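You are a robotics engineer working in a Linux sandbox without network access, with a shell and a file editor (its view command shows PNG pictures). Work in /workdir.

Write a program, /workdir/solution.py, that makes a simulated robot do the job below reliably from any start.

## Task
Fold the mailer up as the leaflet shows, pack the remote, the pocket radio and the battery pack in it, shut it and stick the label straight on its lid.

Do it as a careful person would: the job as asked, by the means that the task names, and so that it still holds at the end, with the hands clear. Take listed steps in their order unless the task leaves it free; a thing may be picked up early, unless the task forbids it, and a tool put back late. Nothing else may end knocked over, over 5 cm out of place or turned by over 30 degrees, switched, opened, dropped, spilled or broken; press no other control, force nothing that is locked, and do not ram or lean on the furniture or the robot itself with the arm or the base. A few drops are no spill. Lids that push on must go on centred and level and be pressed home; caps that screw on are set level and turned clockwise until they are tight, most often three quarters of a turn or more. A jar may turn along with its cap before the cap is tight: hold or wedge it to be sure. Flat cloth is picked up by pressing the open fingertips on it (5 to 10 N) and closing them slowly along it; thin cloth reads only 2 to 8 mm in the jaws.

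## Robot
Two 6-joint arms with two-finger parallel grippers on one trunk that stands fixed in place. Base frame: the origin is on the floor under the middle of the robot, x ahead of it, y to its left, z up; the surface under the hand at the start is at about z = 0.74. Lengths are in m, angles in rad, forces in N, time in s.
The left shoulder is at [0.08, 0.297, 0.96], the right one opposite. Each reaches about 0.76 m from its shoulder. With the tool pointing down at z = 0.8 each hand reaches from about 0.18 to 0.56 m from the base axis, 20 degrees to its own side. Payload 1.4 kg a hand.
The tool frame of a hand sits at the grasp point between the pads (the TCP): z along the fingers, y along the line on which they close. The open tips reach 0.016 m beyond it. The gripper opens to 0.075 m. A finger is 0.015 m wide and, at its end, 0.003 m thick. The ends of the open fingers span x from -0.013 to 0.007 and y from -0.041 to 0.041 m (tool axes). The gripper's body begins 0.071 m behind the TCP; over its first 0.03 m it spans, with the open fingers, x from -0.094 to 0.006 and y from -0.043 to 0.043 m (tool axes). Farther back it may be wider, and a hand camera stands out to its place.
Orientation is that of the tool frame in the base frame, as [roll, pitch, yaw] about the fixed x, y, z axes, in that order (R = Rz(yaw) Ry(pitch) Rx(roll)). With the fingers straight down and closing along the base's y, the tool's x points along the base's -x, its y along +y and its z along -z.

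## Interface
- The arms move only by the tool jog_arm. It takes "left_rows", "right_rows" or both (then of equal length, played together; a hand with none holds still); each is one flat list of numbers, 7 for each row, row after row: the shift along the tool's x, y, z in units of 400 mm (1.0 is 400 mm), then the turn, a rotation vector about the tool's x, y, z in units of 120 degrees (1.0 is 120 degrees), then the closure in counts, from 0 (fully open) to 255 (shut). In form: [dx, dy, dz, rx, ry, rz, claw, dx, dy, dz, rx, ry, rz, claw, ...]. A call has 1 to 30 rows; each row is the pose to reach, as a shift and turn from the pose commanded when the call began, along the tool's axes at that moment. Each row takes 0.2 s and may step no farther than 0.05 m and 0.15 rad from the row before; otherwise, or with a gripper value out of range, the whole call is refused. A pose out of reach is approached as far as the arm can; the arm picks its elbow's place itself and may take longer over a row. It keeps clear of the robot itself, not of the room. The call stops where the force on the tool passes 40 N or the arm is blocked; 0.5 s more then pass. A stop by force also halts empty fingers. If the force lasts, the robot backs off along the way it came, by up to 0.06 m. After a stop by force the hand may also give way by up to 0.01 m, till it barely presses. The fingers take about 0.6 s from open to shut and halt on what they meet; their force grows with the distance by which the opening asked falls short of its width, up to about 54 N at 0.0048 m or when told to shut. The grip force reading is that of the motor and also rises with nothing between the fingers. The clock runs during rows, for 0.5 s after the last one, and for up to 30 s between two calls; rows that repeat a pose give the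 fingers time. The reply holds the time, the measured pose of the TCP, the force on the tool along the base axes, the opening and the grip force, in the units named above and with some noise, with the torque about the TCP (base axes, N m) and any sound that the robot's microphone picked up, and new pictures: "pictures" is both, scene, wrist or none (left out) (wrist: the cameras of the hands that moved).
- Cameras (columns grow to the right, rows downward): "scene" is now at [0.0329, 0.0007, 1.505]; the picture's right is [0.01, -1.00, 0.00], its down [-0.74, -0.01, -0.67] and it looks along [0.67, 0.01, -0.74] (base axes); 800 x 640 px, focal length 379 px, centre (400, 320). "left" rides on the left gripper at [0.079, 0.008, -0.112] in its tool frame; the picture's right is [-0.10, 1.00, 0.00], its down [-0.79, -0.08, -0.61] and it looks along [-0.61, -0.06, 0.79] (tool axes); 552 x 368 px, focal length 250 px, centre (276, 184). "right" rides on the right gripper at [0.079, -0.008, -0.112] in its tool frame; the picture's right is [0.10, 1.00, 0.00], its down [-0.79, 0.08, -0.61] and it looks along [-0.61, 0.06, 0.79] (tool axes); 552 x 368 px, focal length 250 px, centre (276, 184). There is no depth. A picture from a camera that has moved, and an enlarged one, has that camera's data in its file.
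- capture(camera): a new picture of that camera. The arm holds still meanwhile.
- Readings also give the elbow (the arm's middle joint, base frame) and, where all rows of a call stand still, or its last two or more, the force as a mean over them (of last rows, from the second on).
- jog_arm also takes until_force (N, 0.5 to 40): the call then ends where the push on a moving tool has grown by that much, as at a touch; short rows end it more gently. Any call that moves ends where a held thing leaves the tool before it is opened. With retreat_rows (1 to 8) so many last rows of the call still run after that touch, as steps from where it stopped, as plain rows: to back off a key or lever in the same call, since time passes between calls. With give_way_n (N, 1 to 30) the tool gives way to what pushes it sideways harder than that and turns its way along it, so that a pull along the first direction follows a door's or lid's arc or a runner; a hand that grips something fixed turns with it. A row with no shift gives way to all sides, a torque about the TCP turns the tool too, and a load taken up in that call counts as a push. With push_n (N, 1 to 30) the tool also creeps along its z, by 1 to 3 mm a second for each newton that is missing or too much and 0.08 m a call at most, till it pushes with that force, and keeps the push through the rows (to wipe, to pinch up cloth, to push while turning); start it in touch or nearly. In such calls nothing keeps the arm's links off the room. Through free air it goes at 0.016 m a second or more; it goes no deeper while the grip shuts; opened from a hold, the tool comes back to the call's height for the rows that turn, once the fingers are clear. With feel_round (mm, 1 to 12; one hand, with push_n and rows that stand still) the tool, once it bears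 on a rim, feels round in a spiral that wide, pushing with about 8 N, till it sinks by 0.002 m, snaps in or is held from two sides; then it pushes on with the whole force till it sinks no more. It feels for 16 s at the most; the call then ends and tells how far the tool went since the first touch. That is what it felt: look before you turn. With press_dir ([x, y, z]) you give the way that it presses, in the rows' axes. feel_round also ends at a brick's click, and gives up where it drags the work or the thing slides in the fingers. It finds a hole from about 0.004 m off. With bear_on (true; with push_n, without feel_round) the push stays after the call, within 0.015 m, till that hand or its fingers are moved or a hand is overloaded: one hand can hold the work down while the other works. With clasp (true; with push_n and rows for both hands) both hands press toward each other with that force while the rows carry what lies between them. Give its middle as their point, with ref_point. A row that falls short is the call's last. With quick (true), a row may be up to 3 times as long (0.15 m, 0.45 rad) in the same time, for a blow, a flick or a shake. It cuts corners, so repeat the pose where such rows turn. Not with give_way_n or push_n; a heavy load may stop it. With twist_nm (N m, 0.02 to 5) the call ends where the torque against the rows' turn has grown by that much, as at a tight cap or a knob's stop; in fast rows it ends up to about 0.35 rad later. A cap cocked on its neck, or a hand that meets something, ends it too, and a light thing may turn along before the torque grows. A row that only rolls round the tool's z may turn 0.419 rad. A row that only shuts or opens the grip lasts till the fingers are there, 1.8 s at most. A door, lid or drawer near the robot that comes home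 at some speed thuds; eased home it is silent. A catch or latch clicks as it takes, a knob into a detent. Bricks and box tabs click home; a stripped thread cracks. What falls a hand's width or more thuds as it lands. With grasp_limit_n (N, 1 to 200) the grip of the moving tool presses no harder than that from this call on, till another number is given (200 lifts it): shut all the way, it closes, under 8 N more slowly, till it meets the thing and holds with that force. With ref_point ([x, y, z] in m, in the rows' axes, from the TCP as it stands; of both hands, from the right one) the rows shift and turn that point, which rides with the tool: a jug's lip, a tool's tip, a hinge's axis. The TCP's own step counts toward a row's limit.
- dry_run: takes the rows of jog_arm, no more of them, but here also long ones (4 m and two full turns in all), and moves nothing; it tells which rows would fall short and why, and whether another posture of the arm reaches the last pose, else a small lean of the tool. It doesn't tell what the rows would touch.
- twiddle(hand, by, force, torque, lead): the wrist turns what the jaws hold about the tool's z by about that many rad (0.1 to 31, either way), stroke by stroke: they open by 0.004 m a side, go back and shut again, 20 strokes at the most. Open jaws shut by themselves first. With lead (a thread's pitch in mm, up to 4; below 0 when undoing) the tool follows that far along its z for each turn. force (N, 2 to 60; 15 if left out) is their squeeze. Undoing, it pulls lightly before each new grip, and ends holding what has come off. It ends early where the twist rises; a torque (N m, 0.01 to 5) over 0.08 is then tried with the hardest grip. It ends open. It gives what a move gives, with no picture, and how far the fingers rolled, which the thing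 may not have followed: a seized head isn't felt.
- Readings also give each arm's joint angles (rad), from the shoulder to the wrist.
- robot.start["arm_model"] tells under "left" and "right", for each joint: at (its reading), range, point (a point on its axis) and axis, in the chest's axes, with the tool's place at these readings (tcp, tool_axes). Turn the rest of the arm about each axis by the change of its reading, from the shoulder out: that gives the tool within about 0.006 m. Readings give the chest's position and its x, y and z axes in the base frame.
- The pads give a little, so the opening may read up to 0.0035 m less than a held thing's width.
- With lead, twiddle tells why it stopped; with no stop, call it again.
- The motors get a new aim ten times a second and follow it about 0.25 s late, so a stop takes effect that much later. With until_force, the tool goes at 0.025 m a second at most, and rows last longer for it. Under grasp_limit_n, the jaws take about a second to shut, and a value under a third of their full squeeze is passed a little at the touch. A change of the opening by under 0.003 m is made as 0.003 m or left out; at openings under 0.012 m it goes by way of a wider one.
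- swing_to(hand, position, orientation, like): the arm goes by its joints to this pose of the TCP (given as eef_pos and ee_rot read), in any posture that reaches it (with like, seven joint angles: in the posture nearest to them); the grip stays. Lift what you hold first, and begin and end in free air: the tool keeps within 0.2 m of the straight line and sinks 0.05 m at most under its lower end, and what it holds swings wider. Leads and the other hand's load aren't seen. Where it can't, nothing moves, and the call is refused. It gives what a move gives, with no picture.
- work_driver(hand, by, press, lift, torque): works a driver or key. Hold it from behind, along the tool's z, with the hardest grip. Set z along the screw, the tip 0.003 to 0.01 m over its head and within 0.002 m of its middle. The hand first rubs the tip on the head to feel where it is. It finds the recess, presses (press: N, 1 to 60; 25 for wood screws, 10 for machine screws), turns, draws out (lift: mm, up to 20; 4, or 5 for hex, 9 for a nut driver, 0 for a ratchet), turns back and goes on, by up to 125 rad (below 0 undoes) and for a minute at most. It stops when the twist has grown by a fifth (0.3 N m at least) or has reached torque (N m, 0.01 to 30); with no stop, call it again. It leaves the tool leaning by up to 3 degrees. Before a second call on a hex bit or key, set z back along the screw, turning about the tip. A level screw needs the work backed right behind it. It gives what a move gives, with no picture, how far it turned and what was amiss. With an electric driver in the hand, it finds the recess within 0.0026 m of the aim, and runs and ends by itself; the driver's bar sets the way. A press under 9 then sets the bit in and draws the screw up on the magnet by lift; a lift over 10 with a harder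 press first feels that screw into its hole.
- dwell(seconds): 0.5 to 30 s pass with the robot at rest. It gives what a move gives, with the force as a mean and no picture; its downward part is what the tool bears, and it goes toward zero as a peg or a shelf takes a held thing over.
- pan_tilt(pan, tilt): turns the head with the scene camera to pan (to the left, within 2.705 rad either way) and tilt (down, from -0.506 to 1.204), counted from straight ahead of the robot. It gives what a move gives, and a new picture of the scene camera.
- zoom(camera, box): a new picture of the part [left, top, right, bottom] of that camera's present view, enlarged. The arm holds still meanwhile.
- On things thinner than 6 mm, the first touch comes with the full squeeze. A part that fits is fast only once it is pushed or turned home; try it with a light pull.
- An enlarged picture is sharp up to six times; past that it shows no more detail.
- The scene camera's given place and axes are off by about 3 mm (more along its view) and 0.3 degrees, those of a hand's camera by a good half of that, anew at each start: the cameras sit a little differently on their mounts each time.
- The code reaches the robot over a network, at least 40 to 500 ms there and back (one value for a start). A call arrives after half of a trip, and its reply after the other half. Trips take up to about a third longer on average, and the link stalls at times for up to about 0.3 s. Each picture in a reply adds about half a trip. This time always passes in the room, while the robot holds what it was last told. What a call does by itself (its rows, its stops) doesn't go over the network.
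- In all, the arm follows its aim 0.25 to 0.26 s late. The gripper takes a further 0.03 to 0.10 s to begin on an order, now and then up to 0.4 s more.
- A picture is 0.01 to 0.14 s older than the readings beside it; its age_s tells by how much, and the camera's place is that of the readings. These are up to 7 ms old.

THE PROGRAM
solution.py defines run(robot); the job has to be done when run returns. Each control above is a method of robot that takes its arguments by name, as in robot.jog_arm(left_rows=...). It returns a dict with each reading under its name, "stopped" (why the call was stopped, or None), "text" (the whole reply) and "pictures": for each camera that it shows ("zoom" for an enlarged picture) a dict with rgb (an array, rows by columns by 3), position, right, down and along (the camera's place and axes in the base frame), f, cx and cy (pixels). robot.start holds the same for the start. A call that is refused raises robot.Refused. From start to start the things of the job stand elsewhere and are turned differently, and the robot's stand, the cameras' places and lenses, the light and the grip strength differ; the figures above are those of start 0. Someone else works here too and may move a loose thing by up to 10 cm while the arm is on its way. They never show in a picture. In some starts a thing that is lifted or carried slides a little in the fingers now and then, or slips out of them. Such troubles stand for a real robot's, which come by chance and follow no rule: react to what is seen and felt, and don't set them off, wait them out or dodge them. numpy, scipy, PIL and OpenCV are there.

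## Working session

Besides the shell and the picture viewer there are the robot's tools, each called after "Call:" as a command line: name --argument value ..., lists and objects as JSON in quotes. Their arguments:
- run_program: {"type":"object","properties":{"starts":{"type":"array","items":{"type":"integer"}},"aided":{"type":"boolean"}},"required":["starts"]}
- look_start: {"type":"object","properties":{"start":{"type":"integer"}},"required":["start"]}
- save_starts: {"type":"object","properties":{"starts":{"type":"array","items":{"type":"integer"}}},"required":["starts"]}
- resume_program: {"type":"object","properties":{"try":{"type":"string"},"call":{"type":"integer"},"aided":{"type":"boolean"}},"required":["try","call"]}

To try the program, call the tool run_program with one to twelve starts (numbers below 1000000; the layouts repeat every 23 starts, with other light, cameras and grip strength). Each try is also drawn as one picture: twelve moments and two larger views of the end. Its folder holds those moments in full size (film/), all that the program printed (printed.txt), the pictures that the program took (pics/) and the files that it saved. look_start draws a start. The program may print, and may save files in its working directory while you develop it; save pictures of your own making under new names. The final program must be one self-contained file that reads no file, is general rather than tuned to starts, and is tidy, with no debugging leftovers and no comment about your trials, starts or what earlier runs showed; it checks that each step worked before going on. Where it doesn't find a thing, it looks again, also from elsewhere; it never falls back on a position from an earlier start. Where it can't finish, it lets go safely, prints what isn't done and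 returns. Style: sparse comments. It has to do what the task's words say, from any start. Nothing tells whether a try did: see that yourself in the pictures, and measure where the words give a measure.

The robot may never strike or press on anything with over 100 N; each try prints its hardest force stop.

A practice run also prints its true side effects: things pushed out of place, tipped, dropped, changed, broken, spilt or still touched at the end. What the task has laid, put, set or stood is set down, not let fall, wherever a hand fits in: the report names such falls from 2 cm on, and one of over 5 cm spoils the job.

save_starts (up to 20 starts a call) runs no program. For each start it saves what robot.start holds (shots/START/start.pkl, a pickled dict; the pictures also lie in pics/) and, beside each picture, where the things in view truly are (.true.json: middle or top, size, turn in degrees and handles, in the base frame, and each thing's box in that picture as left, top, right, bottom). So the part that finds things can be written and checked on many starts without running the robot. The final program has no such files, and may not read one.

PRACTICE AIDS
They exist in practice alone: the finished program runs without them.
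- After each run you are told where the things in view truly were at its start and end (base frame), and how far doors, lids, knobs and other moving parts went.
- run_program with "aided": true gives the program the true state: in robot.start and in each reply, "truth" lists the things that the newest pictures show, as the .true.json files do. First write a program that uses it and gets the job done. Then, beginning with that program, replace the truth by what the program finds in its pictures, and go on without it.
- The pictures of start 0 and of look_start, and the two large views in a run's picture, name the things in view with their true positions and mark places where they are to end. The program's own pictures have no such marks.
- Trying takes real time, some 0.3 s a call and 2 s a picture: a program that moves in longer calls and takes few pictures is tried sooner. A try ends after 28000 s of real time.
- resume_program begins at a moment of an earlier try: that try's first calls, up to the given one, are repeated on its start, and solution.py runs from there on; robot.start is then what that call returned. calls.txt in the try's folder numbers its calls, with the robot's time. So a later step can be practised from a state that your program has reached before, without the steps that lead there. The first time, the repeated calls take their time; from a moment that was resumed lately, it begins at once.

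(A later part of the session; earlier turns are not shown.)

```bash
cd /workdir; cut -c1-230 runs/051_start0/printed.txt | sed -n 1,183p
```

```text
== STEP 0 find the things
blank [0.4917 0.0583 0.74  ] 19.584892440764424 fix [ 0.0037  0.0005 -0.0059] [ 0.1941  0.0101 -0.0001] 0.9702970297029703
5 THING0 label [427 -310 108] true [426 -313 815 -71 0] 
6 THING1 remote [486 505 91] true [486 502 748 -87 0] 
7 THING2 radio [659 392 11] true [659 389 749 9 0] 
8 THING3 battery pack [619 303 33] true [619 300 748 -148 0] 
left 8 2 rms 0.8572400156935112 base [ 4.1303 -9.7027  0.7936 12.8877  2.1662 -1.564 ] [-0.0129 -0.0219  1.0088  2.369  -0.2238  0.1574] cam [-0.9311 -0.6563 -0.8188]
18 LOOK4 try 0 share 0.90  at [492 58 20] moved [0 0 -0] err [-0 2 1]  | 
right 8 2 rms 1.6872601414023434 base [-11.0175   5.4027   0.6981 -19.7033   5.6326   4.2443] [ 0.0114 -0.2125  0.3129 -4.7496  0.1998 -5.5705] cam [ 0.3883 -0.3286 -1.1502]
28 LOOK5 try 0 share 0.90  at [492 58 20] moved [0 0 -0] err [-0 2 1]  | 
CHECKPOINT 1 call 28 clock 63.4 real 164
== STEP 1 lay the mailer straight
places [0.39 0.03] [0.39 0.19] [0.39 0.05]
  choose the battery pack l [0.0, 0.0, 0.0, 24.0, -1.0, 0.0] room 28 slack 0.55
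29 THING6 battery pack [622 303 123] true [619 300 748 -148 0] 
32 gripped battery pack 0.0455 l [206 189 5] aim [206 189 6] F [-10 3 2] (492 56 19) 
34 THING7 battery pack [396 1 1] true [381 413 788 -135 3] slid -4
37 set battery pack 0.0452 l [20 380 9] aim [22 380 5] F [-0 -1 6] (492 56 19) 
41 THING8 battery pack [384 420 45] true [384 417 748 -135 0] 
slide {'left': array([-0.06 ,  0.24 ,  0.003]), 'right': array([-0.12 , -0.1  ,  0.003])} 7 [0.451 0.047] -24.249064535541336
44 down l [-66 240 1] aim [-65 242 -4] F [-3 0 8] (492 56 19) 
44 down r [-124 -101 2] aim [-125 -103 -13] F [-3 -0 7] (492 56 19) 
45 slid lag [10.6853  2.0721  0.6263] l [75 216 2] aim [91 209 -9] F [-0 -0 6] (475 48 -9) 
45 slid lag [-5.8739  2.8753  0.7084] r [-195 15 2] aim [-208 29 -10] F [-1 -4 6] (475 48 -9) 
47 LOOK9 try 0 share 0.88  at [475 50 -9] moved [20 2 11] err [0 2 -0]  | 
slide {'left': array([-0.12 ,  0.2  ,  0.003]), 'right': array([-0.08 , -0.1  ,  0.003])} 7 [0.4326 0.0401] -49.63652049007404
50 down l [-123 200 1] aim [-127 199 -6] F [3 2 6] (475 48 -9) 
50 down r [-82 -103 2] aim [-83 -106 -12] F [-5 -7 9] (475 48 -9) 
51 slid lag [12.3339 -1.25    0.0387] l [-9 211 3] aim [7 207 -10] F [6 1 4] (444 38 -39) 
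51 slid lag [-0.6784  4.5602  0.3357] r [-169 -41 3] aim [-181 -32 -11] F [0 -4 4] (444 38 -39) 
53 LOOK10 try 0 share 0.80  at [445 41 -39] moved [8 -1 6] err [1 3 -0]  | 
slide {'left': array([-0.2  ,  0.02 ,  0.003]), 'right': array([ 0.12 , -0.1  ,  0.003])} 7 [0.4037 0.0326] -77.29688237040116
56 down l [-204 19 1] aim [-205 18 -3] F [-1 -1 9] (444 38 -39) 
56 down r [117 -103 3] aim [117 -109 -15] F [0 1 7] (444 38 -39) 
57 slid lag [1.6171 1.9094 1.1783] l [-168 109 2] aim [-160 120 -4] F [-5 -4 5] (422 32 -70) 
57 slid lag [-9.3058 -4.2552  0.3776] r [5 -178 3] aim [-12 -201 -8] F [4 4 6] (422 32 -70) 
59 LOOK11 try 0 share 0.85  at [422 34 -69] moved [14 1 4] err [0 2 1]  | 
slide {'left': array([-0.16 , -0.04 ,  0.003]), 'right': array([ 0.18 , -0.02 ,  0.003])} 5 [0.39 0.03] -90.0
62 down l [-161 -44 1] aim [-164 -44 -4] F [-1 1 7] (422 32 -70) 
62 down r [181 -23 3] aim [181 -27 -14] F [0 -3 8] (422 32 -70) 
63 slid lag [ 3.0336 -1.0568  1.3581] l [-174 -9 2] aim [-174 4 -4] F [-4 -5 5] (404 33 -85) 
63 slid lag [-10.1246  -3.7209   0.3057] r [152 -109 3] aim [149 -140 -9] F [2 5 4] (404 33 -85) 
65 LOOK12 try 0 share 0.91  at [404 36 -85] moved [11 5 3] err [0 3 -0]  | 
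slide {'left': array([-0.12 , -0.1  ,  0.003]), 'right': array([0.2  , 0.02 , 0.003])} 3 [0.39 0.03] -90.00000000000001
68 down l [-121 -104 2] aim [-123 -104 -4] F [-1 -1 7] (404 33 -85) 
68 down r [204 18 2] aim [202 15 -12] F [-0 2 5] (404 33 -85) 
69 slid lag [ 2.7064 -0.0932  1.0176] l [-126 -108 2] aim [-139 -122 -4] F [3 3 6] (397 31 -87) 
69 slid lag [-10.9545  -0.8207  -0.0408] r [206 -7 3] aim [212 -39 -11] F [-1 5 5] (397 31 -87) 
71 LOOK13 try 0 share 0.89  at [397 33 -87] moved [5 2 2] err [1 2 -0]  | 
CHECKPOINT 2 call 71 clock 141.8 real 406
== STEP 2 crease the front wall
75 down [  33.4726 -137.8398   -0.6272] r [29 -101 6] aim [29 -102 4] F [-2 2 4] (396 31 -87) 
76 touch [  43.2117 -124.6402   -0.4926] r [39 -88 7] aim [48 -83 4] F [-1 1 4] (400 30 -87) 
77 pressed [  50.7998 -127.9541   -2.9218] r [47 -91 1] aim [85 -136 -39] F [1 4 20] (405 30 -86) 
78 squeezed 0.0663 [  49.6665 -126.3468   -2.465 ] r [45 -93 1] aim [85 -137 -39] F [1 1 22] (405 30 -86) 
79 lifted 0.0611 20.3 [  48.6571 -122.8191   19.705 ] r [44 -93 13] aim [72 -104 -32] F [-1 -5 19] (406 30 -86) front=20
80 lifted 0.0606 19.1 [  47.9781 -116.1191   33.5929] r [43 -89 20] aim [65 -82 -35] F [-2 -4 18] (406 30 -86) front=33
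81 lifted 0.0606 19.8 [  47.3749 -114.4153   36.48  ] r [42 -88 21] aim [64 -78 -37] F [-0 -5 19] (406 30 -86) front=36
82 waited 0.0606 r [42 -88 21] aim [64 -78 -37] F [-1 -3 19] (406 30 -86) 
86 LOOK14 try 0 share 0.90  at [407 32 -86] moved [2 -1 1] err [1 2 -0] front:16/16 | front=16
crease the front wall: 1 degrees short
91 down [  32.7057 -140.5438   -0.4728] r [29 -103 7] aim [29 -102 4] F [1 0 4] (406 30 -86) 
92 touch [  42.6115 -126.9196   -0.6747] r [38 -90 6] aim [48 -80 5] F [-0 -4 2] (406 30 -86) 
93 touch [  47.634  -120.3936   -0.5627] r [43 -83 7] aim [53 -75 5] F [1 -3 2] (411 29 -86) 
94 pressed [  51.9833 -128.4611   -3.0669] r [47 -91 1] aim [87 -135 -40] F [-1 0 22] (412 29 -85) 
95 squeezed 0.0673 [  51.7585 -125.5203   -2.3075] r [47 -92 1] aim [87 -135 -40] F [1 -3 22] (413 29 -85) 
96 lifted 0.059 21.1 [  49.9873 -121.1274   19.6866] r [44 -92 13] aim [75 -101 -34] F [-0 -5 20] (414 29 -85) front=38
97 lifted 0.058 15.8 [  48.876  -114.6412   32.9202] r [43 -89 20] aim [68 -81 -37] F [-1 -5 18] (414 29 -85) front=51
  ! 98 jog_arm ['stopped in row 1 (right hand): the held thing left the tool; the commanded pose is now the measured one']
98 lifted 0.0559 4.4 [  45.8036 -117.6799   41.8305] r [40 -93 29] aim [40 -93 29] F [-2 4 0] (412 30 -86 t2) 
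99 waited 0.0556 r [41 -91 27] aim [40 -93 29] F [-3 3 2] (414 30 -86 t1) 
103 LOOK15 try 0 share 0.90  at [418 31 -86] moved [3 -2 0] err [0 2 0] front:26/26 | front=26
CHECKPOINT 3 call 103 clock 196.4 real 549
== STEP 3 crease the back wall
  choose the lid l [20.0, 0.4] room 6 slack 0.44
106 seesaw r [36 -108 2] aim [35 -116 -8] F [3 -4 11] (416 29 -86 t13) front=13
  ! 107 jog_arm ['stopped in row 3 (left hand): the force on the tool passed its limit at 40 N (the readings are from after the stop); the commanded pose is now the measured one']
crease the back wall: a hand met something
116 LOOK16 try 0 share 0.90  at [413 29 -86] moved [-5 -2 -1] err [1 2 1] back:-0/nan | 
  choose the lid l [20.0, 0.4] room 5 slack 0.43
119 seesaw r [30 -114 2] aim [35 -116 -8] F [1 -1 8] (411 27 -87 t13) 
  ! 120 jog_arm ['stopped in row 3 (left hand): the force on the tool passed its limit at 40 N (the readings are from after the stop); the commanded pose is now the measured one']
crease the back wall: a hand met something
129 LOOK17 try 0 share 0.90  at [407 28 -87] moved [-6 -1 -0] err [1 2 0] back:-0/nan | 
  choose the lid l [20.0, 0.4] room 5 slack 0.43
132 seesaw r [33 -114 2] aim [35 -115 -7] F [2 -1 8] (404 26 -87 t14) 
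  ! 133 jog_arm ['stopped in row 3 (left hand): the force on the tool passed its limit at 40 N (the readings are from after the stop); the commanded pose is now the measured one']
crease the back wall: a hand met something
142 LOOK18 try 0 share 0.90  at [401 28 -87] moved [-5 -0 0] err [0 2 0] back:-0/nan | 
  choose the lid l [20.0, 0.4] room 5 slack 0.43
145 seesaw r [33 -111 3] aim [35 -115 -7] F [-5 3 6] (399 26 -87 t14) 
147 under l [-107 222 37] aim [-102 220 38] F [-2 3 0] (401 25 -87 t3) wingL=4 front=20
  choose a place to hold the mailer r [0.0, 25.0, 140.0, 45.0, -60.0] room 16 slack 0.97
149 hold r [9 23 1] aim [60 -49 -79] F [2 -7 22] (400 25 -87) back=4
150 lifted l [-100 28 172] aim [-95 18 175] F [-3 9 -2] (401 25 -88) back=92 wingL=20 lid=8
154 LOOK19 try 0 share 0.90  at [401 27 -87] moved [0 -1 -0] err [0 2 1] back:45/44 wingL:1/10 | back=44 wingL=10 lid=1
CHECKPOINT 4 call 154 clock 312.5 real 845
== STEP 4 raise the front wall
  choose the front wall l [20.0, 35.0, 20.0] room 10 slack 0.66
  choose a place to hold the mailer r [70.0, 0.0, 180.0, 20.0, 0.0] room -2 slack 0.90 arm:-2@0/fin13 front:-1@5/fin12
158 hold r [76 -1 3] aim [101 -32 -40] F [1 -5 21] (401 25 -88) 
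160 front 86 l [-37 -25 66] aim [-30 2 87] F [0 -3 -0] (404 26 -89) front=90
164 LOOK20 try 0 share 0.85  at [404 29 -89] moved [3 1 -1] err [-0 3 0] front:49/50 | front=50
  choose the front wall l [20.0, 35.0, 20.0] room 11 slack 0.72
  choose a place to hold the mailer r [70.0, 32.0, 180.0, 28.0, 0.0] room 7 slack 0.93
167 hold r [74 31 3] aim [107 -4 -49] F [-0 -2 20] (404 26 -89) 
169 front 140 l [-33 13 53] aim [-39 18 45] F [-3 -6 6] (405 27 -89) front=136 fearR=-3 fearL=-3
173 LOOK21 try 0 share 0.84  at [405 30 -89] moved [1 1 -1] err [-0 3 -0] front:78/79 | front=79
CHECKPOINT 5 call 173 clock 355.7 real 965
== STEP 5 raise the back wall
  choose the lid l [0.0, -40.0, -120.0] room -6 slack 0.27 wingL:-6@1/fin15 lid:1@3/fin12
  choose a place to hold the mailer r [195.0, -10.0, 165.0, 35.0, 0.0] room -1 slack 0.95 feeder:-1@0/body11 wingR:1@6/fin13
176 hold r [208 -12 5] aim [223 -48 -33] F [-5 -0 26] (405 27 -89) 
177 138 134.92584430890776 l [-62 27 45] aim [-58 18 4] F [-6 2 14] (365 31 -78) back=82
178 pressed 12.0 147.20141991365105 l [-72 16 37] aim [-63 -9 -15] F [-9 6 19] (365 31 -78) back=91 wingL=13 lid=-6
179 pressed 14.71943203453958 170.5544237869582 l [-74 -8 17] aim [-68 -18 -23] F [-7 3 14] (365 31 -78) bearL=-4 back=138 bearR=-4 wingL=7 lid=-15
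180 pressed 11.71943203453958 171.4395895686873 l [-68 1 15] aim [-63 -8 -14] F [-4 1 8] (365 31 -78) 
181 pressed 8.71943203453958 176.70562306984198 l [-57 16 8] aim [-57 1 -6] F [-1 -0 2] (365 31 -78) back=117 bearL=-1 bearR=-1
182 pressed 5.7194320345395795 178.04455523690845 l [-53 17 7] aim [-51 10 3] F [0 0 0] (364 31 -78) 
183 pressed 2.7194320345395795 170.25642790918693 l [-47 23 13] aim [-46 19 13] F [0 2 -0] (363 31 -77) 
184 pressed -0.2805679654604205 152.3855925169772 l [-42 31 24] aim [-41 28 23] F [1 2 -1] (363 31 -77) back=114
187 LOOK22 try 0 share 0.86  at [364 33 -77] moved [-41 3 12] err [1 3 -0] back:70/70 bearL:-2/nan wingL:2/8 bearR:-2/-1 | back=70
raise the back wall: 10 degrees short
  choose the lid l [-8.0, -20.0, -120.0] room -14 slack 0.62 lid:-14@3/fin15 flap:-14@3/body6 wingL:-13@3/body7
  choose a place to hold the mailer r [205.0, -10.0, 150.0, 35.0, 0.0] room -3 slack 0.93 feeder:-3@0/fin15 wingR:-3@6/fin13
190 hold r [216 -13 5] aim [224 -55 -33] F [-6 2 26] (363 30 -77) 
191 138 144.12274681974077 l [-29 17 41] aim [-40 22 7] F [-0 5 10] (359 30 -76) back=139 lid=-18 bearL=-4 wingL=10 bearR=-4
192 pressed 12.0 152.18755226289133 l [-28 11 34] aim [-48 -5 -10] F [-4 6 15] (359 30 -76) back=145 lid=-25 bearL=-18 bearR=-18
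193 pressed 12.724979094843468 154.43191616308957 l [-28 9 32] aim [-50 -7 -12] F [-3 4 15] (359 30 -76) bearL=-25 bearR=-25
194 pressed 12.55221262960764 155.55973722501906 l [-28 8 31] aim [-50 -6 -12] F [-4 4 14] (359 30 -76) back=148 lid=-28 bearL=-28 bearR=-28
195 pressed 11.928317739600015 155.48240400614026 l [-28 8 31] aim [-48 -4 -10] F [-3 3 13] (359 30 -76) 
196 pressed 11.335356137143911 155.3943866825176 l [-28 8 31] aim [-47 -3 -9] F [-4 2 12] (359 30 -76) bearL=-31 bearR=-31
197 pressed 10.777601464136875 155.23650235289335 l [-28 9 31] aim [-45 -1 -8] F [-2 3 12] (359 30 -76) 
198 pressed 10.283000522979535 155.22988646937614 l [-28 9 31] aim [-44 0 -6] F [-3 1 12] (359 30 -76) 
201 LOOK23 try 0 share 0.96  at [358 32 -76] moved [-6 -1 2] err [-0 2 0] back:85/nan bearL:-15/-15 wingL:3/10 bearR:-15/-15 | bearL=-15 bearR=-15 lid=-18
CHECKPOINT 6 call 201 clock 424.0 real 1201
== STEP 6 lean the lid back
206 clamped 0.0023 r [21 -62 8] aim [20 -64 10] F [-0 -1 -0] (360 31 -75) front=89 back=81
208 LOOK24 try 0 share 0.92  at [361 33 -75] moved [3 1 0] err [1 2 -0]  | 
  choose the lid l [115.0, 55.0, 90.0] room 14 slack 0.33
210 leant l [-73 157 131] aim [-73 154 131] F [-1 -2 0] (361 31 -75 t1) lid=-22 back=65
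212 LOOK25 try 0 share 0.89  at [361 33 -75] moved [0 0 -0] err [0 2 -0] back:67/68 wingL:4/10 | back=68
CHECKPOINT 7 call 212 clock 454.3 real 1291
== STEP 7 fold an ear in
  choose an ear l [-5.0, 0.0, 45.0, 135.0] room -1 slack 0.23 fearL:-1@1/fin6
  go left lack 5 ends [35, 1]
  ! 213 jog_arm ['stopped in row 17 (left hand): the force on the tool passed its limit at 40 N (the readings are from after the stop); the commanded pose is now the measured one']
fold an ear in: a hand met something
222 LOOK26 try 0 share 0.92  at [366 31 -74] moved [5 -3 1] err [0 2 0] fearL:1/1 | fearL=1 bearL=-12
225 clamped 0.0023 r [24 -62 8] aim [20 -64 10] F [-0 1 1] (370 30 -74) back=72 bearR=-12
227 LOOK27 try 0 share 0.90  at [370 32 -74] moved [4 1 0] err [0 2 0]  | 
  choose an ear l [-5.0, 0.0, 45.0, 135.0] room -1 slack 0.23 fearL:-1@1/fin6
229 fearL l [-68 -42 26] aim [-66 -43 30] F [0 -1 1] (371 28 -74) fearL=153
232 LOOK28 try 0 share 0.92  at [372 30 -74] moved [1 -2 0] err [1 2 0] fearL:89/90 | fearL=90
CHECKPOINT 8 call 232 clock 509.6 real 1467
== STEP 8 fold an ear in
  choose an ear l [40.0, -20.0, 45.0, 135.0] room 5 slack 0.30
234 bearL l [-82 83 37] aim [-62 56 37] F [-11 4 1] (375 23 -76) bearL=30 wingL=18 back=94 lid=-19
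237 LOOK29 try 0 share 0.93  at [365 30 -71] moved [-6 -0 3] err [0 3 -0] bearL:16/16 | bearL=16 wingL=10
fold an ear in: 46 degrees short
  choose an ear l [10.0, -20.0, 55.0, 0.0] room -4 slack 0.30 wingL:-4@0/fin13 fearL:-4@6/fin12 innerL:-1@5/body12 table:2@4/body12
239 bearL l [-61 42 27] aim [-58 47 34] F [-4 -1 4] (367 27 -73) bearL=145 back=73
242 LOOK30 try 0 share 0.90  at [368 29 -73] moved [2 -1 -1] err [1 2 0] bearL:84/84 | bearL=84
CHECKPOINT 9 call 242 clock 546.5 real 1610
== STEP 9 raise the left side
  choose the side l [-15.0, 12.0] room -54 slack 0.31 stand:-54@0/body12
raise the left side: the left hand has no room at the side
251 LOOK31 try 0 share 0.92  at [371 27 -71] moved [4 -2 2] err [0 3 0] outerL:-2/0 topL:2/0 | 
254 clamped 0.0023 r [24 -63 7] aim [20 -64 10] F [0 -1 0] (374 25 -71) 
256 LOOK32 try 0 share 0.89  at [374 27 -71] moved [3 1 0] err [0 2 0]  | 
  choose the side l [-15.0, 12.0] room -57 slack 0.29 stand:-57@0/body12
raise the left side: the left hand has no room at the side
261 LOOK33 try 0 share 0.92  at [378 24 -69] moved [4 -3 2] err [0 2 0] outerL:-2/0 topL:2/0 | 
264 clamped 0.0023 r [23 -63 9] aim [20 -64 10] F [-0 2 1] (381 24 -69) 
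266 LOOK34 try 0 share 0.89  at [382 26 -69] moved [4 1 -0] err [1 2 0]  | 
  choose the side l [-15.0, 12.0] room -59 slack 0.28 stand:-59@0/body12
raise the left side: the left hand has no room at the side
271 LOOK35 try 0 share 0.91  at [387 24 -67] moved [5 -2 2] err [0 3 0] outerL:-2/0 topL:2/0 | 
274 clamped 0.0023 r [24 -63 9] aim [20 -64 10] F [0 0 0] (390 23 -67) back=76
276 LOOK36 try 0 share 0.89  at [390 25 -67] moved [3 1 0] err [1 3 0]  | 
  choose the side l [-15.0, 12.0] room -63 slack 0.25 stand:-63@0/body12
raise the left side: the left hand has no room at the side
GAVE UP raise the left side ['insist:2254']
```

```bash
cd /workdir; cut -c1-200 runs/051_start2/printed.txt | sed -n '/== STEP 2/,/== STEP 9/p' | grep -v CHECKPOINT
```

```text
== STEP 2 crease the front wall
94 down [  31.3341 -134.9824    0.1075] r [27 -98 7] aim [29 -101 4] F [-1 -0 6] (397 5 -91) 
95 touch [  34.9724 -129.742    -0.29  ] r [31 -93 7] aim [47 -83 5] F [-4 -2 0] (397 5 -91) 
96 touch [  38.6823 -124.8925   -0.3671] r [34 -88 7] aim [52 -78 5] F [-2 -2 3] (400 4 -90) 
97 pressed [  40.9397 -127.8754   -1.8227] r [36 -91 2] aim [78 -132 -36] F [0 1 21] (404 3 -90) 
98 squeezed 0.0665 [  41.4595 -126.0414   -1.892 ] r [36 -93 2] aim [78 -132 -36] F [3 -2 22] (404 4 -90) 
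99 lifted 0.0604 17.0 [  40.4909 -123.9943   19.9307] r [35 -94 13] aim [65 -100 -29] F [-0 -3 20] (405 3 -90) front=19
100 lifted 0.0604 16.7 [  40.1452 -117.2731   33.4763] r [35 -90 20] aim [58 -79 -32] F [-1 -8 19] (405 3 -90) front=33
101 lifted 0.0604 16.9 [  39.5031 -112.2223   40.2529] r [34 -87 23] aim [55 -69 -37] F [-2 -5 18] (405 3 -90) front=40
102 waited 0.0604 r [34 -87 23] aim [55 -69 -37] F [-1 -2 19] (405 3 -90) 
106 LOOK18 try 0 share 0.89  at [403 -1 -90] moved [1 -2 1] err [-2 -4 0] front:18/19 | front=19
== STEP 3 crease the back wall
  choose the lid l [20.0, 0.4] room 5 slack 0.44
109 seesaw r [32 -114 2] aim [33 -114 -7] F [-1 0 8] (404 3 -90 t10) front=10
  ! 110 jog_arm ['stopped in row 3 (left hand): the force on the tool passed its limit at 40 N (the readings are from after the stop); the commanded pose is now the measured one']
crease the back wall: a hand met something
119 LOOK19 try 0 share 0.90  at [397 -1 -90] moved [-6 -1 -0] err [-2 -4 -0] back:-0/nan | 
  choose the lid l [20.0, 0.4] room 5 slack 0.44
122 seesaw r [28 -115 2] aim [34 -114 -6] F [-4 2 6] (398 3 -90 t10) 
124 under l [-104 218 37] aim [-102 220 38] F [-0 3 -1] (399 3 -90 t3) wingL=3 front=16
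  choose a place to hold the mailer r [0.0, 25.0, 140.0, 45.0, -60.0] room 16 slack 0.91
126 hold r [4 22 2] aim [58 -45 -74] F [6 -7 21] (398 2 -90) wingL=6 back=4
127 lifted l [-98 26 173] aim [-95 18 175] F [-2 6 -1] (399 2 -90) back=94 wingL=17 lid=8
131 LOOK20 try 0 share 0.89  at [397 -2 -90] moved [-0 -1 -0] err [-2 -4 -0] back:46/44 wingL:1/10 | back=44 wingL=10 lid=1
== STEP 4 raise the front wall
  choose the front wall l [20.0, 35.0, 20.0] room 10 slack 0.73
  choose a place to hold the mailer r [70.0, 0.0, 180.0, 20.0, 0.0] room -1 slack 0.95 arm:-1@0/fin13 front:-1@5/fin12
134 hold r [75 -2 3] aim [98 -28 -36] F [2 -2 19] (399 2 -90) 
136 front 86 l [-35 -27 71] aim [-31 3 88] F [-1 -6 1] (400 3 -91) front=89
140 LOOK21 try 0 share 0.86  at [398 -1 -91] moved [2 0 -1] err [-3 -4 -0] front:49/50 | front=50
  choose the front wall l [20.0, 35.0, 20.0] room 11 slack 0.80
  choose a place to hold the mailer r [70.0, 32.0, 180.0, 28.0, 0.0] room 7 slack 0.97
143 hold r [73 29 4] aim [104 -1 -44] F [3 -6 21] (401 3 -91) 
145 front 140 l [-33 14 55] aim [-40 19 44] F [-2 -7 7] (402 3 -92) front=137 fearR=-4 fearL=-4
149 LOOK22 try 0 share 0.84  at [400 -0 -92] moved [1 1 -1] err [-2 -4 0] front:79/79 | front=79 fearL=-1 fearR=-1
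== STEP 5 raise the back wall
  choose the lid l [0.0, -40.0, -120.0] room -6 slack 0.08 wingL:-6@1/fin15 lid:2@3/fin12
  choose a place to hold the mailer r [205.0, 10.0, 180.0, 35.0, 0.0] room 21 slack 0.66
152 hold r [207 8 5] aim [229 -15 -31] F [1 -7 21] (402 4 -92) 
  ! 153 jog_arm ['stopped in row 17 (right hand): the force on the tool passed its limit at 40 N (the readings are from after the stop); the commanded pose is now the measured one']
raise the back wall: a hand met something
162 LOOK23 try 0 share 0.87  at [352 -24 -79] moved [-47 -24 13] err [-3 -5 0] back:44/nan | 
  choose the lid l [-8.0, -40.0, -120.0] room 0 slack 0.65 wingL:0@1/fin15
  choose a place to hold the mailer r [205.0, -10.0, 180.0, 35.0, 0.0] room 11 slack 0.31
165 hold r [214 -13 5] aim [222 -28 -28] F [-7 -4 25] (355 -20 -79) wingL=19
166 138 138.91779060756588 l [-61 31 36] aim [-61 23 4] F [-3 10 7] (326 -33 -71) back=87 lid=4
167 pressed 12.0 152.9750398421157 l [-73 23 27] aim [-70 -3 -14] F [-7 7 16] (326 -33 -71) back=95 wingL=15 lid=1
168 pressed 12.409984063153718 153.5797363637281 l [-73 22 27] aim [-71 -4 -15] F [-8 6 16] (326 -33 -71) 
169 pressed 12.578089517662477 154.2610443213847 l [-73 22 26] aim [-71 -4 -15] F [-9 6 16] (326 -33 -70) 
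170 pressed 12.473671789108597 154.6294825708151 l [-73 21 26] aim [-71 -4 -15] F [-9 6 16] (326 -33 -70) 
171 pressed 12.221878760782557 154.88328232440486 l [-73 21 26] aim [-70 -3 -14] F [-9 7 16] (326 -33 -70) 
172 pressed 11.868565831020613 154.4310837739249 l [-73 21 27] aim [-70 -2 -14] F [-9 7 15] (326 -33 -70) 
173 pressed 11.696132321450648 153.9047407673757 l [-73 21 27] aim [-69 -2 -13] F [-9 4 15] (326 -34 -70) lid=-2
176 LOOK24 try 0 share 0.87  at [322 -38 -70] moved [-30 -14 9] err [-3 -4 -0] back:57/56 bearL:-2/0 wingL:1/18 bearR:-2/-1 | wingL=18 lid=1 back=56
raise the back wall: 23 degrees short
  choose the lid l [-8.0, -40.0, -120.0] room -13 slack 0.71 wingL:-13@2/fin15 lid:-3@2/fin6
  choose a place to hold the mailer r [205.0, -10.0, 165.0, 35.0, 0.0] room 11 slack 0.42
179 hold r [206 -11 5] aim [218 -34 -27] F [-3 -4 22] (325 -34 -70) 
180 138 139.40343453247132 l [-46 27 38] aim [-63 25 6] F [-1 3 6] (326 -35 -70) back=137 bearR=-3
181 pressed 12.0 149.8107126647609 l [-46 20 32] aim [-75 1 -12] F [-2 7 13] (326 -35 -70) back=145 bearL=-17 bearR=-17
182 pressed 13.675714934095641 153.08925809040633 l [-46 18 29] aim [-81 -3 -16] F [-3 5 13] (326 -35 -70) bearL=-25 bearR=-25
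183 pressed 14.040011697933108 154.18734592565752 l [-46 17 28] aim [-82 -4 -16] F [-1 6 12] (326 -35 -70) back=149 bearL=-30 bearR=-30
184 pressed 13.9650733276701 155.5779161787938 l [-46 17 27] aim [-82 -4 -16] F [-1 5 12] (326 -35 -70) bearL=-34 bearR=-34
185 pressed 13.333906856152579 156.19423975120165 l [-46 17 27] aim [-80 -2 -15] F [-3 5 12] (326 -35 -70) bearL=-39 bearR=-39
186 pressed 12.456210955671919 156.20682634070047 l [-46 17 27] aim [-77 -0 -13] F [-1 6 9] (326 -35 -70) bearL=-42 bearR=-42
187 pressed 11.57348041939173 155.73410154151554 l [-46 17 27] aim [-74 2 -11] F [-1 3 8] (326 -35 -70) 
190 LOOK25 try 0 share 0.84  at [323 -39 -70] moved [0 -1 0] err [-2 -4 -0] back:91/nan bearL:-22/-21 wingL:2/18 bearR:-21/-21 | bearL=-21 bearR=-21
== STEP 6 lean the lid back
195 clamped 0.0023 r [20 -63 6] aim [20 -64 10] F [-0 -1 1] (326 -33 -69) front=90 back=87
197 LOOK26 try 0 share 0.76  at [324 -37 -69] moved [1 2 1] err [-2 -4 -0]  | 
  choose the lid l [115.0, 55.0, -90.0] room 21 slack 0.73
199 leant l [-74 129 155] aim [-72 130 149] F [-2 -1 -0] (326 -33 -69 t2) lid=-2 back=64
201 LOOK27 try 0 share 0.76 unclear at [322 -39 -69] moved [-2 -2 0] err [-4 -6 -0] back:71/73 wingL:3/18 | back=73
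203 LOOK28 try 1 share 0.80  at [324 -37 -69] moved [0 0 0] err [-2 -4 -0] back:75/73 | 
== STEP 7 fold an ear in
  choose an ear l [-5.0, -20.0, 35.0, 90.0] room -24 slack 0.21 stand:-24@0/body12 wingL:-19@4/arm7 fearL:-5@0/fin8 lid:-4@6/arm7
206 fearL l [-63 -40 41] aim [-64 -41 32] F [-3 0 1] (326 -32 -69) fearL=152 wingL=13
209 LOOK29 try 0 share 0.89  at [325 -37 -69] moved [0 -0 -0] err [-2 -5 -0] fearL:87/89 | fearL=89
== STEP 8 fold an ear in
  choose an ear l [10.0, -50.0, 35.0, 90.0] room -3 slack 0.21 bearL:-3@1/fin9 wingL:-2@6/body0 stand:-1@3/body12
211 bearL l [-90 83 47] aim [-59 55 39] F [-18 -1 13] (328 -35 -70) bearL=27 wingL=56 back=94 lid=2
214 LOOK30 try 0 share 0.79  at [320 -38 -68] moved [-4 -1 2] err [-3 -4 0] bearL:22/20 | bearL=20 wingL=30
fold an ear in: 40 degrees short
  choose an ear l [40.0, 0.0, 63.0, 90.0] room -13 slack 0.33 wingL:-13@6/body6 stand:-11@5/body12 bearL:-2@6/fin4 back:-1@6/fin8
216 bearL l [-62 38 34] aim [-59 48 29] F [-5 -0 4] (324 -34 -68) bearL=143 back=71 wingL=49
219 LOOK31 try 0 share 0.85  at [322 -38 -68] moved [2 -0 -1] err [-2 -4 -0] bearL:83/84 | bearL=84 wingL=30 back=80
== STEP 9 raise the left side
```

```bash
cd /workdir; cut -c1-200 runs/051_start5/printed.txt | sed -n '/== STEP 2/,/== STEP 9/p' | grep -v CHECKPOINT
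```

```text
== STEP 2 crease the front wall
65 down [  33.8843 -140.4432    0.1477] r [30 -103 7] aim [29 -102 4] F [1 -1 4] (382 -7 -89) 
66 touch [  43.46   -128.0142    0.0475] r [39 -91 7] aim [47 -84 4] F [-3 -2 2] (383 -7 -89) 
67 touch [  49.3305 -119.2546    0.2838] r [45 -82 8] aim [52 -79 5] F [-1 -0 3] (391 -8 -88) 
68 pressed [  48.8409 -133.9786   -1.3512] r [44 -97 2] aim [86 -144 -30] F [2 0 21] (393 -9 -88) 
69 squeezed 0.0678 [  49.6335 -132.6981   -0.854 ] r [45 -99 2] aim [86 -144 -30] F [1 -1 20] (393 -9 -88) 
70 lifted 0.0602 17.4 [  50.3009 -120.6668   20.3134] r [45 -91 13] aim [72 -111 -20] F [1 -2 20] (394 -9 -87) front=20
71 lifted 0.0602 17.1 [  49.9236 -113.7767   33.5034] r [45 -87 20] aim [65 -90 -21] F [2 -2 18] (394 -9 -87) front=33
72 lifted 0.0602 16.2 [  50.2004 -103.9047   44.7149] r [45 -81 25] aim [60 -71 -30] F [0 -4 17] (394 -9 -87) front=46
73 waited 0.0599 r [45 -81 25] aim [60 -71 -30] F [0 -0 17] (394 -9 -87) 
77 LOOK13 try 0 share 0.90  at [397 -8 -87] moved [6 -2 2] err [3 -0 -0] front:22/22 | front=22
== STEP 3 crease the back wall
  choose the lid l [20.0, 0.4] room 5 slack 0.47
80 seesaw r [30 -115 3] aim [33 -118 -6] F [-4 4 4] (393 -9 -87 t11) front=11
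82 under l [-101 219 39] aim [-102 220 38] F [0 1 0] (394 -9 -87 t5) wingL=3 front=18
  choose a place to hold the mailer r [0.0, 25.0, 140.0, 45.0, -60.0] room 16 slack 0.79
84 hold r [1 17 1] aim [57 -55 -74] F [5 -6 21] (394 -9 -87) wingL=8 back=6 lid=3
85 lifted l [-98 26 173] aim [-95 17 174] F [-0 8 -2] (395 -9 -87) back=94 wingL=16 lid=7
89 LOOK14 try 0 share 0.89  at [398 -7 -87] moved [1 1 -0] err [3 1 -0] back:46/44 wingL:1/10 | back=44 wingL=10 lid=1
== STEP 4 raise the front wall
  choose the front wall l [20.0, 35.0, 20.0] room 10 slack 0.83
  choose a place to hold the mailer r [70.0, 0.0, 180.0, 20.0, 0.0] room -1 slack 0.99 arm:-1@0/fin13 front:-1@5/fin12
92 hold r [73 -6 2] aim [95 -41 -34] F [0 -1 20] (395 -8 -87) 
94 front 86 l [-38 -23 69] aim [-32 2 86] F [1 -3 -2] (401 -5 -90) front=89
98 LOOK15 try 0 share 0.86  at [404 -5 -90] moved [6 3 -3] err [3 0 -0] front:49/49 | front=49
  choose the front wall l [20.0, 35.0, 20.0] room 11 slack 0.89
  choose a place to hold the mailer r [70.0, 32.0, 180.0, 28.0, 0.0] room 7 slack 0.98
101 hold r [73 25 3] aim [103 -13 -42] F [3 -5 18] (401 -5 -90) 
103 front 140 l [-37 15 54] aim [-40 20 44] F [-4 -6 8] (405 -3 -92) front=137 fearR=-4 fearL=-4
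107 LOOK16 try 0 share 0.85  at [408 -2 -92] moved [3 2 -2] err [3 1 -0] front:78/79 | front=79 fearL=-1 fearR=-1
== STEP 5 raise the back wall
  choose the lid l [8.0, -40.0, -120.0] room -13 slack 0.19 wingL:-13@3/body7 lid:-5@3/fin12
  choose a place to hold the mailer r [205.0, 10.0, 180.0, 35.0, 0.0] room 20 slack 0.60
110 hold r [207 4 4] aim [228 -29 -29] F [1 -2 19] (405 -3 -92) 
111 138 168.4333443178561 l [-55 41 10] aim [-59 19 -2] F [1 11 -1] (385 -7 -87) back=114
112 pressed 6.0 183.89737337332735 l [-52 26 3] aim [-52 10 -2] F [-2 4 0] (371 -11 -83) 
113 pressed 3.0 174.21436459182814 l [-49 26 9] aim [-47 19 10] F [1 3 -1] (371 -11 -83) 
114 pressed 0.0 155.25741389858433 l [-44 30 22] aim [-42 27 22] F [-0 1 -2] (371 -11 -83) back=110
115 pressed -0.5029655594337328 151.84707287238447 l [-42 31 24] aim [-41 28 24] F [-0 2 -1] (371 -11 -83) 
116 pressed 0.35820529161247805 155.369336650909 l [-43 29 22] aim [-42 26 21] F [-1 2 -1] (371 -11 -83) lid=4
117 pressed -0.18952936875111848 149.07149694605965 l [-42 32 26] aim [-41 28 23] F [0 -0 0] (371 -11 -83) 
118 pressed 1.7818718528250201 164.37840800577467 l [-45 23 17] aim [-45 22 15] F [-0 1 1] (371 -11 -83) 
121 LOOK17 try 0 share 0.91  at [374 -10 -83] moved [-34 -8 9] err [3 1 0] back:60/59 bearL:-3/0 wingL:2/10 bearR:-3/-1 | lid=0 back=59
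raise the back wall: 20 degrees short
  choose the lid l [8.0, -20.0, -90.0] room -15 slack 0.73 wingL:-15@2/fin15 flap:-9@3/body6 lid:-6@3/fin15
  choose a place to hold the mailer r [205.0, 10.0, 180.0, 35.0, 0.0] room 21 slack 0.38
124 hold r [207 5 4] aim [221 -25 -29] F [-1 -2 19] (371 -11 -83) 
  ! 125 jog_arm ['stopped in row 15 (right hand): the force on the tool passed its limit at 40 N (the readings are from after the stop); the commanded pose is now the measured one']
raise the back wall: a hand met something
134 LOOK18 try 0 share 0.91  at [344 -69 -74] moved [-30 -59 9] err [3 1 0] back:56/nan | 
  choose the lid l [-8.0, -40.0, -120.0] room 6 slack 0.71
  choose a place to hold the mailer r [205.0, -10.0, 165.0, 35.0, 0.0] room 10 slack 0.31
137 hold r [204 -17 4] aim [211 -44 -24] F [-1 -2 21] (341 -70 -74) wingL=18
138 138 138.0376377312277 l [-45 35 33] aim [-63 26 0] F [-1 1 9] (341 -70 -74) back=137 bearR=-3
139 pressed 12.0 147.57982552696657 l [-45 30 28] aim [-73 1 -19] F [-3 4 14] (341 -70 -74) back=144 bearL=-15 bearR=-15
140 pressed 14.568069789213371 151.63351445563148 l [-46 28 26] aim [-80 -5 -27] F [-3 5 16] (341 -70 -74) back=147 bearL=-23 bearR=-23
141 pressed 15.514664006960778 153.54809800528938 l [-46 27 24] aim [-83 -7 -30] F [-3 4 14] (341 -70 -74) bearL=-28 bearR=-28
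142 pressed 15.695424804845029 154.54150951147233 l [-46 27 24] aim [-84 -8 -30] F [-2 6 15] (341 -70 -74) bearL=-32 bearR=-32
143 pressed 15.478821000256097 155.8786798490982 l [-46 26 23] aim [-83 -7 -30] F [-3 5 14] (341 -70 -74) back=150 bearL=-36 bearR=-36
144 pressed 14.727349060616815 156.474849450354 l [-45 26 22] aim [-81 -5 -27] F [-3 3 12] (341 -70 -74) bearL=-41 bearR=-41
145 pressed 13.737409280475221 156.6448214065826 l [-45 26 22] aim [-78 -3 -24] F [-2 4 11] (341 -70 -74) bearL=-44 wingL=15
148 LOOK19 try 0 share 0.88  at [343 -69 -74] moved [-0 -0 0] err [3 1 0] back:91/nan bearL:-22/-21 wingL:5/15 bearR:-22/-21 | bearL=-21 bearR=-21
== STEP 6 lean the lid back
153 clamped 0.0022 r [16 -66 6] aim [20 -64 10] F [0 -0 2] (340 -69 -73) front=90 back=88
155 LOOK20 try 0 share 0.84  at [343 -68 -73] moved [-0 1 1] err [3 1 -0]  | 
  choose the lid l [115.0, 55.0, -90.0] room 18 slack 0.82
157 leant l [-72 134 153] aim [-72 130 148] F [-2 -1 -1] (340 -69 -73 t2) back=62
159 LOOK21 try 0 share 0.94  at [344 -68 -73] moved [0 0 -0] err [4 1 -0] back:73/73 | back=73
== STEP 7 fold an ear in
  choose an ear l [-5.0, 0.0, 35.0, 135.0] room -13 slack 0.27 stand:-13@0/body7 fearL:-2@1/fin9
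  ! 161 jog_arm ['stopped in row 18 (left hand): the force on the tool passed its limit at 40 N (the readings are from after the stop); the commanded pose is now the measured one']
fold an ear in: a hand met something
170 LOOK22 try 0 share 0.93  at [346 -69 -73] moved [2 -0 1] err [3 0 0] fearL:0/nan | front=79 bearR=-18
173 clamped 0.0022 r [22 -66 8] aim [20 -64 10] F [-0 -3 1] (342 -69 -73) front=90 back=76
175 LOOK23 try 0 share 0.90  at [346 -69 -73] moved [-0 -0 0] err [4 0 0]  | 
  choose an ear l [-5.0, 0.0, 35.0, 135.0] room -12 slack 0.26 stand:-12@0/body7 fearL:-2@1/fin9
177 fearL l [-62 -35 31] aim [-64 -42 31] F [-3 -0 4] (342 -69 -73) fearL=149
180 LOOK24 try 0 share 0.93  at [346 -69 -73] moved [0 -0 0] err [4 -0 0] fearL:86/87 | fearL=87
== STEP 8 fold an ear in
  choose an ear l [25.0, -20.0, 55.0, 0.0] room -4 slack 0.55 table:-4@0/body12 wingL:-4@2/body1 bearL:-2@2/fin4
182 bearL l [-66 54 35] aim [-61 54 38] F [-3 -1 4] (342 -69 -73) bearL=157 back=72 wingL=115
185 LOOK25 try 0 share 0.78  at [346 -69 -73] moved [0 0 -0] err [4 -0 0] bearL:91/92 wingL:16/66 | bearL=92 wingL=66 back=77
== STEP 9 raise the left side
```

```bash
cd /workdir; cut -c1-200 runs/051_start8/printed.txt | sed -n '/== STEP 2/,$p' | grep -v CHECKPOINT
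```

```text
== STEP 2 crease the front wall
62 down [  31.9969 -137.5843   -1.2233] r [28 -100 6] aim [29 -102 4] F [1 -0 5] (388 4 -92) 
63 touch [  39.7092 -127.5633   -1.1521] r [36 -90 6] aim [48 -84 4] F [-7 1 0] (389 4 -92) 
64 pressed [  45.4134 -130.5718   -3.1826] r [41 -93 0] aim [83 -137 -36] F [-1 2 22] (392 3 -92) 
65 squeezed 0.0661 [  44.926  -128.3536   -2.5602] r [40 -95 1] aim [83 -137 -36] F [2 -1 22] (392 3 -92) 
66 lifted 0.0562 0.1 [  44.5019 -119.0547   18.0984] r [39 -91 12] aim [69 -107 -27] F [1 -2 19] (393 3 -92) 
67 waited 0.0562 r [39 -91 12] aim [69 -107 -27] F [0 -2 20] (393 3 -92) 
71 LOOK12 try 0 share 0.88  at [403 7 -92] moved [3 -1 1] err [9 4 0] front:-0/0 | 
crease the front wall: 17 degrees short
76 down [  32.1035 -138.7675   -1.5975] r [28 -102 5] aim [29 -102 4] F [2 -1 3] (394 3 -92) 
77 touch [  43.9643 -122.4469   -1.3565] r [40 -85 6] aim [48 -84 4] F [-0 -1 5] (399 2 -91) 
78 pressed [  48.0703 -130.0304   -2.6845] r [44 -93 1] aim [85 -139 -36] F [0 1 20] (402 2 -90) 
79 squeezed 0.0674 [  48.7946 -127.9463   -2.4842] r [44 -94 1] aim [85 -139 -36] F [-0 -2 21] (402 2 -90) 
80 lifted 0.0576 0.1 [  48.2721 -118.6558   17.935 ] r [43 -90 11] aim [71 -107 -28] F [1 -5 19] (403 1 -90) 
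81 waited 0.0575 r [43 -90 12] aim [71 -107 -28] F [1 -1 19] (403 1 -90) 
85 LOOK13 try 0 share 0.89  at [414 6 -90] moved [3 -2 1] err [9 5 -0] front:0/0 | 
crease the front wall: 17 degrees short
90 down [  33.8599 -140.5922   -1.2229] r [30 -103 6] aim [29 -102 4] F [1 -1 4] (405 1 -90) 
91 touch [  47.3822 -123.3171   -1.0943] r [44 -86 6] aim [48 -83 4] F [-3 1 2] (410 1 -90) 
92 pressed [  51.7146 -132.3587   -2.354 ] r [47 -95 1] aim [86 -141 -37] F [2 -2 22] (411 1 -90) 
93 squeezed 0.0673 [  52.401  -130.2069   -2.6201] r [48 -96 1] aim [86 -141 -37] F [1 -1 22] (411 1 -90) 
94 lifted 0.0606 22.1 [  51.1552 -123.5529   20.218 ] r [46 -94 13] aim [73 -107 -28] F [1 -3 20] (412 1 -90) front=20
95 lifted 0.0602 20.3 [  50.7066 -116.8854   33.6952] r [46 -90 20] aim [66 -86 -30] F [-1 -4 18] (412 1 -90) front=33
96 lifted 0.0602 19.7 [  50.3113 -111.7933   40.5833] r [45 -87 24] aim [63 -76 -35] F [2 -6 18] (412 1 -90) front=41
97 waited 0.0601 r [45 -86 24] aim [63 -76 -35] F [-1 -2 18] (412 1 -90) 
101 LOOK14 try 0 share 0.89  at [422 5 -90] moved [3 -1 1] err [10 5 0] front:17/19 | front=19
crease the front wall: 0 degrees short
106 down [  32.8014 -140.4876   -1.2513] r [28 -103 6] aim [29 -102 4] F [1 -0 3] (412 0 -90) 
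107 touch [  46.0863 -121.8405   -1.6855] r [42 -85 6] aim [48 -80 4] F [1 -5 1] (414 0 -89) 
108 pressed [  48.9607 -129.5581   -2.6874] r [44 -92 1] aim [84 -138 -38] F [-1 1 19] (416 0 -89) 
109 squeezed 0.0661 [  49.463 -126.155   -2.619] r [44 -93 1] aim [84 -138 -38] F [1 -1 20] (418 -1 -89) 
110 lifted 0.0586 8.3 [  49.1723 -119.634    18.5693] r [43 -91 12] aim [71 -105 -30] F [0 -4 20] (419 -1 -89) front=40
111 lifted 0.0581 5.2 [  47.9971 -112.8363   32.083 ] r [42 -87 19] aim [64 -85 -33] F [-1 0 18] (419 -1 -89) front=54
112 lifted 0.0578 3.7 [  48.0142 -109.8422   36.2287] r [42 -85 21] aim [62 -77 -36] F [-2 -0 18] (419 -1 -89) front=59
113 waited 0.0578 r [42 -85 21] aim [62 -77 -36] F [-1 -2 19] (419 -1 -89) 
117 LOOK15 try 0 share 0.89  at [429 4 -89] moved [3 -1 1] err [9 5 0] front:29/31 | front=31
== STEP 3 crease the back wall
  choose the lid l [25.0, 0.4] room 4 slack 0.34
120 seesaw r [32 -115 2] aim [34 -117 -7] F [-3 2 6] (418 0 -89 t15) front=15
122 under l [-102 221 39] aim [-103 221 38] F [0 -1 -0] (420 -1 -89 t5) wingL=3 front=24
  choose a place to hold the mailer r [0.0, 25.0, 140.0, 45.0, -60.0] room 16 slack 0.91
124 hold r [7 21 1] aim [57 -55 -81] F [2 -3 19] (420 -1 -89) wingL=8 back=5
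125 lifted l [-99 27 171] aim [-92 19 174] F [-1 5 -1] (420 -1 -89) back=93 wingL=20 lid=7
129 LOOK16 try 0 share 0.87  at [429 3 -89] moved [-0 -0 -0] err [9 4 0] back:45/44 wingL:1/12 | back=44 wingL=12 lid=1
== STEP 4 raise the front wall
  choose the front wall l [20.0, 35.0, 20.0] room 9 slack 0.84
  choose a place to hold the mailer r [70.0, 0.0, 180.0, 20.0, 0.0] room -2 slack 0.89 arm:-2@0/fin13 front:-1@5/fin12
133 hold r [77 -3 3] aim [97 -37 -41] F [2 -4 18] (420 -1 -89) 
135 front 86 l [-38 -26 67] aim [-32 4 89] F [-0 -6 -1] (424 1 -91) front=87
139 LOOK17 try 0 share 0.78  at [433 6 -91] moved [5 2 -2] err [8 5 0] front:46/48 | front=48
  choose the front wall l [20.0, 35.0, 20.0] room 11 slack 0.90
  choose a place to hold the mailer r [70.0, 32.0, 180.0, 28.0, 0.0] room 7 slack 0.91
142 hold r [76 29 3] aim [105 -9 -50] F [1 -2 19] (425 1 -91) 
144 front 140 l [-37 15 54] aim [-40 19 44] F [-1 -4 7] (428 3 -93) front=136 fearR=-3 fearL=-3
148 LOOK18 try 0 share 0.79  at [436 8 -93] moved [3 3 -2] err [8 5 0] front:78/78 | front=78
== STEP 5 raise the back wall
  choose the lid l [16.0, -40.0, -90.0] room -19 slack 0.29 wingL:-19@5/body12 flap:-14@3/body6 lid:-12@3/fin15
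  choose a place to hold the mailer r [205.0, -10.0, 150.0, 45.0, 0.0] room 6 slack 0.71
  ! 151 jog_arm ['stopped in row 3 (right hand): the force on the tool passed its limit at 44 N (the readings are from after the stop); the commanded pose is now the measured one']
raise the back wall: a hand met something
160 LOOK19 try 0 share 0.88  at [436 8 -93] moved [0 -0 0] err [8 5 0] back:43/nan | 
  choose the lid l [16.0, -40.0, -90.0] room -17 slack 0.29 wingL:-17@5/body12 flap:-12@3/body6 lid:-11@3/fin15
  choose a place to hold the mailer r [195.0, -10.0, 150.0, 45.0, 0.0] room 7 slack 0.71
  ! 163 jog_arm ['stopped in row 3 (right hand): the force on the tool passed its limit at 40 N (the readings are from after the stop); the commanded pose is now the measured one']
raise the back wall: a hand met something
172 LOOK20 try 0 share 0.87  at [437 8 -93] moved [0 -0 0] err [9 5 0] back:43/nan | 
  choose the lid l [16.0, -40.0, -90.0] room -16 slack 0.30 wingL:-16@5/body12 flap:-11@3/body6 lid:-10@3/fin15
  choose a place to hold the mailer r [195.0, -10.0, 150.0, 45.0, 0.0] room 7 slack 0.71
175 hold r [197 -18 3] aim [222 -66 -42] F [3 -5 25] (429 3 -92) 
176 138 131.5967285929939 l [-51 53 20] aim [-59 16 -1] F [-1 2 5] (429 3 -92) back=134
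177 pressed 12.0 -173.5143062594574 l [-54 24 1] aim [-63 -14 -23] F [-2 3 8] (392 11 -81) back=116
178 pressed 15.0 -172.6039689295096 l [-54 23 0] aim [-69 -25 -33] F [-2 4 10] (392 11 -81) 
179 pressed 18.0 -171.96232082030804 l [-55 23 -0] aim [-75 -36 -43] F [-1 6 14] (392 11 -81) 
180 pressed 21.0 -170.42219488630647 l [-56 20 -2] aim [-81 -47 -51] F [-0 9 15] (392 11 -81) 
181 pressed 24.0 -170.13936683076847 l [-56 20 -2] aim [-87 -58 -60] F [-2 6 18] (392 11 -81) 
182 pressed 27.0 -169.18598077072357 l [-57 19 -3] aim [-94 -70 -67] F [-2 8 22] (392 11 -81) 
183 pressed 30.0 -168.90241060909293 l [-57 19 -3] aim [-101 -82 -74] F [-2 9 24] (392 11 -81) 
186 LOOK21 try 0 share 0.84  at [395 16 -80] moved [-42 8 13] err [8 5 0] back:66/65 bearL:-5/-1 wingL:3/14 bearR:-4/-1 | back=65
raise the back wall: 14 degrees short
  choose the lid l [-8.0, -40.0, -120.0] room -9 slack 0.24 wingL:-9@2/fin15 lid:-1@2/fin6
  choose a place to hold the mailer r [195.0, -10.0, 150.0, 45.0, 0.0] room 5 slack 0.86
  ! 189 jog_arm ['stopped in row 3 (right hand): the force on the tool passed its limit at 40 N (the readings are from after the stop); the commanded pose is now the measured one']
raise the back wall: a hand met something
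GAVE UP raise the back wall ['insist:2254']
```

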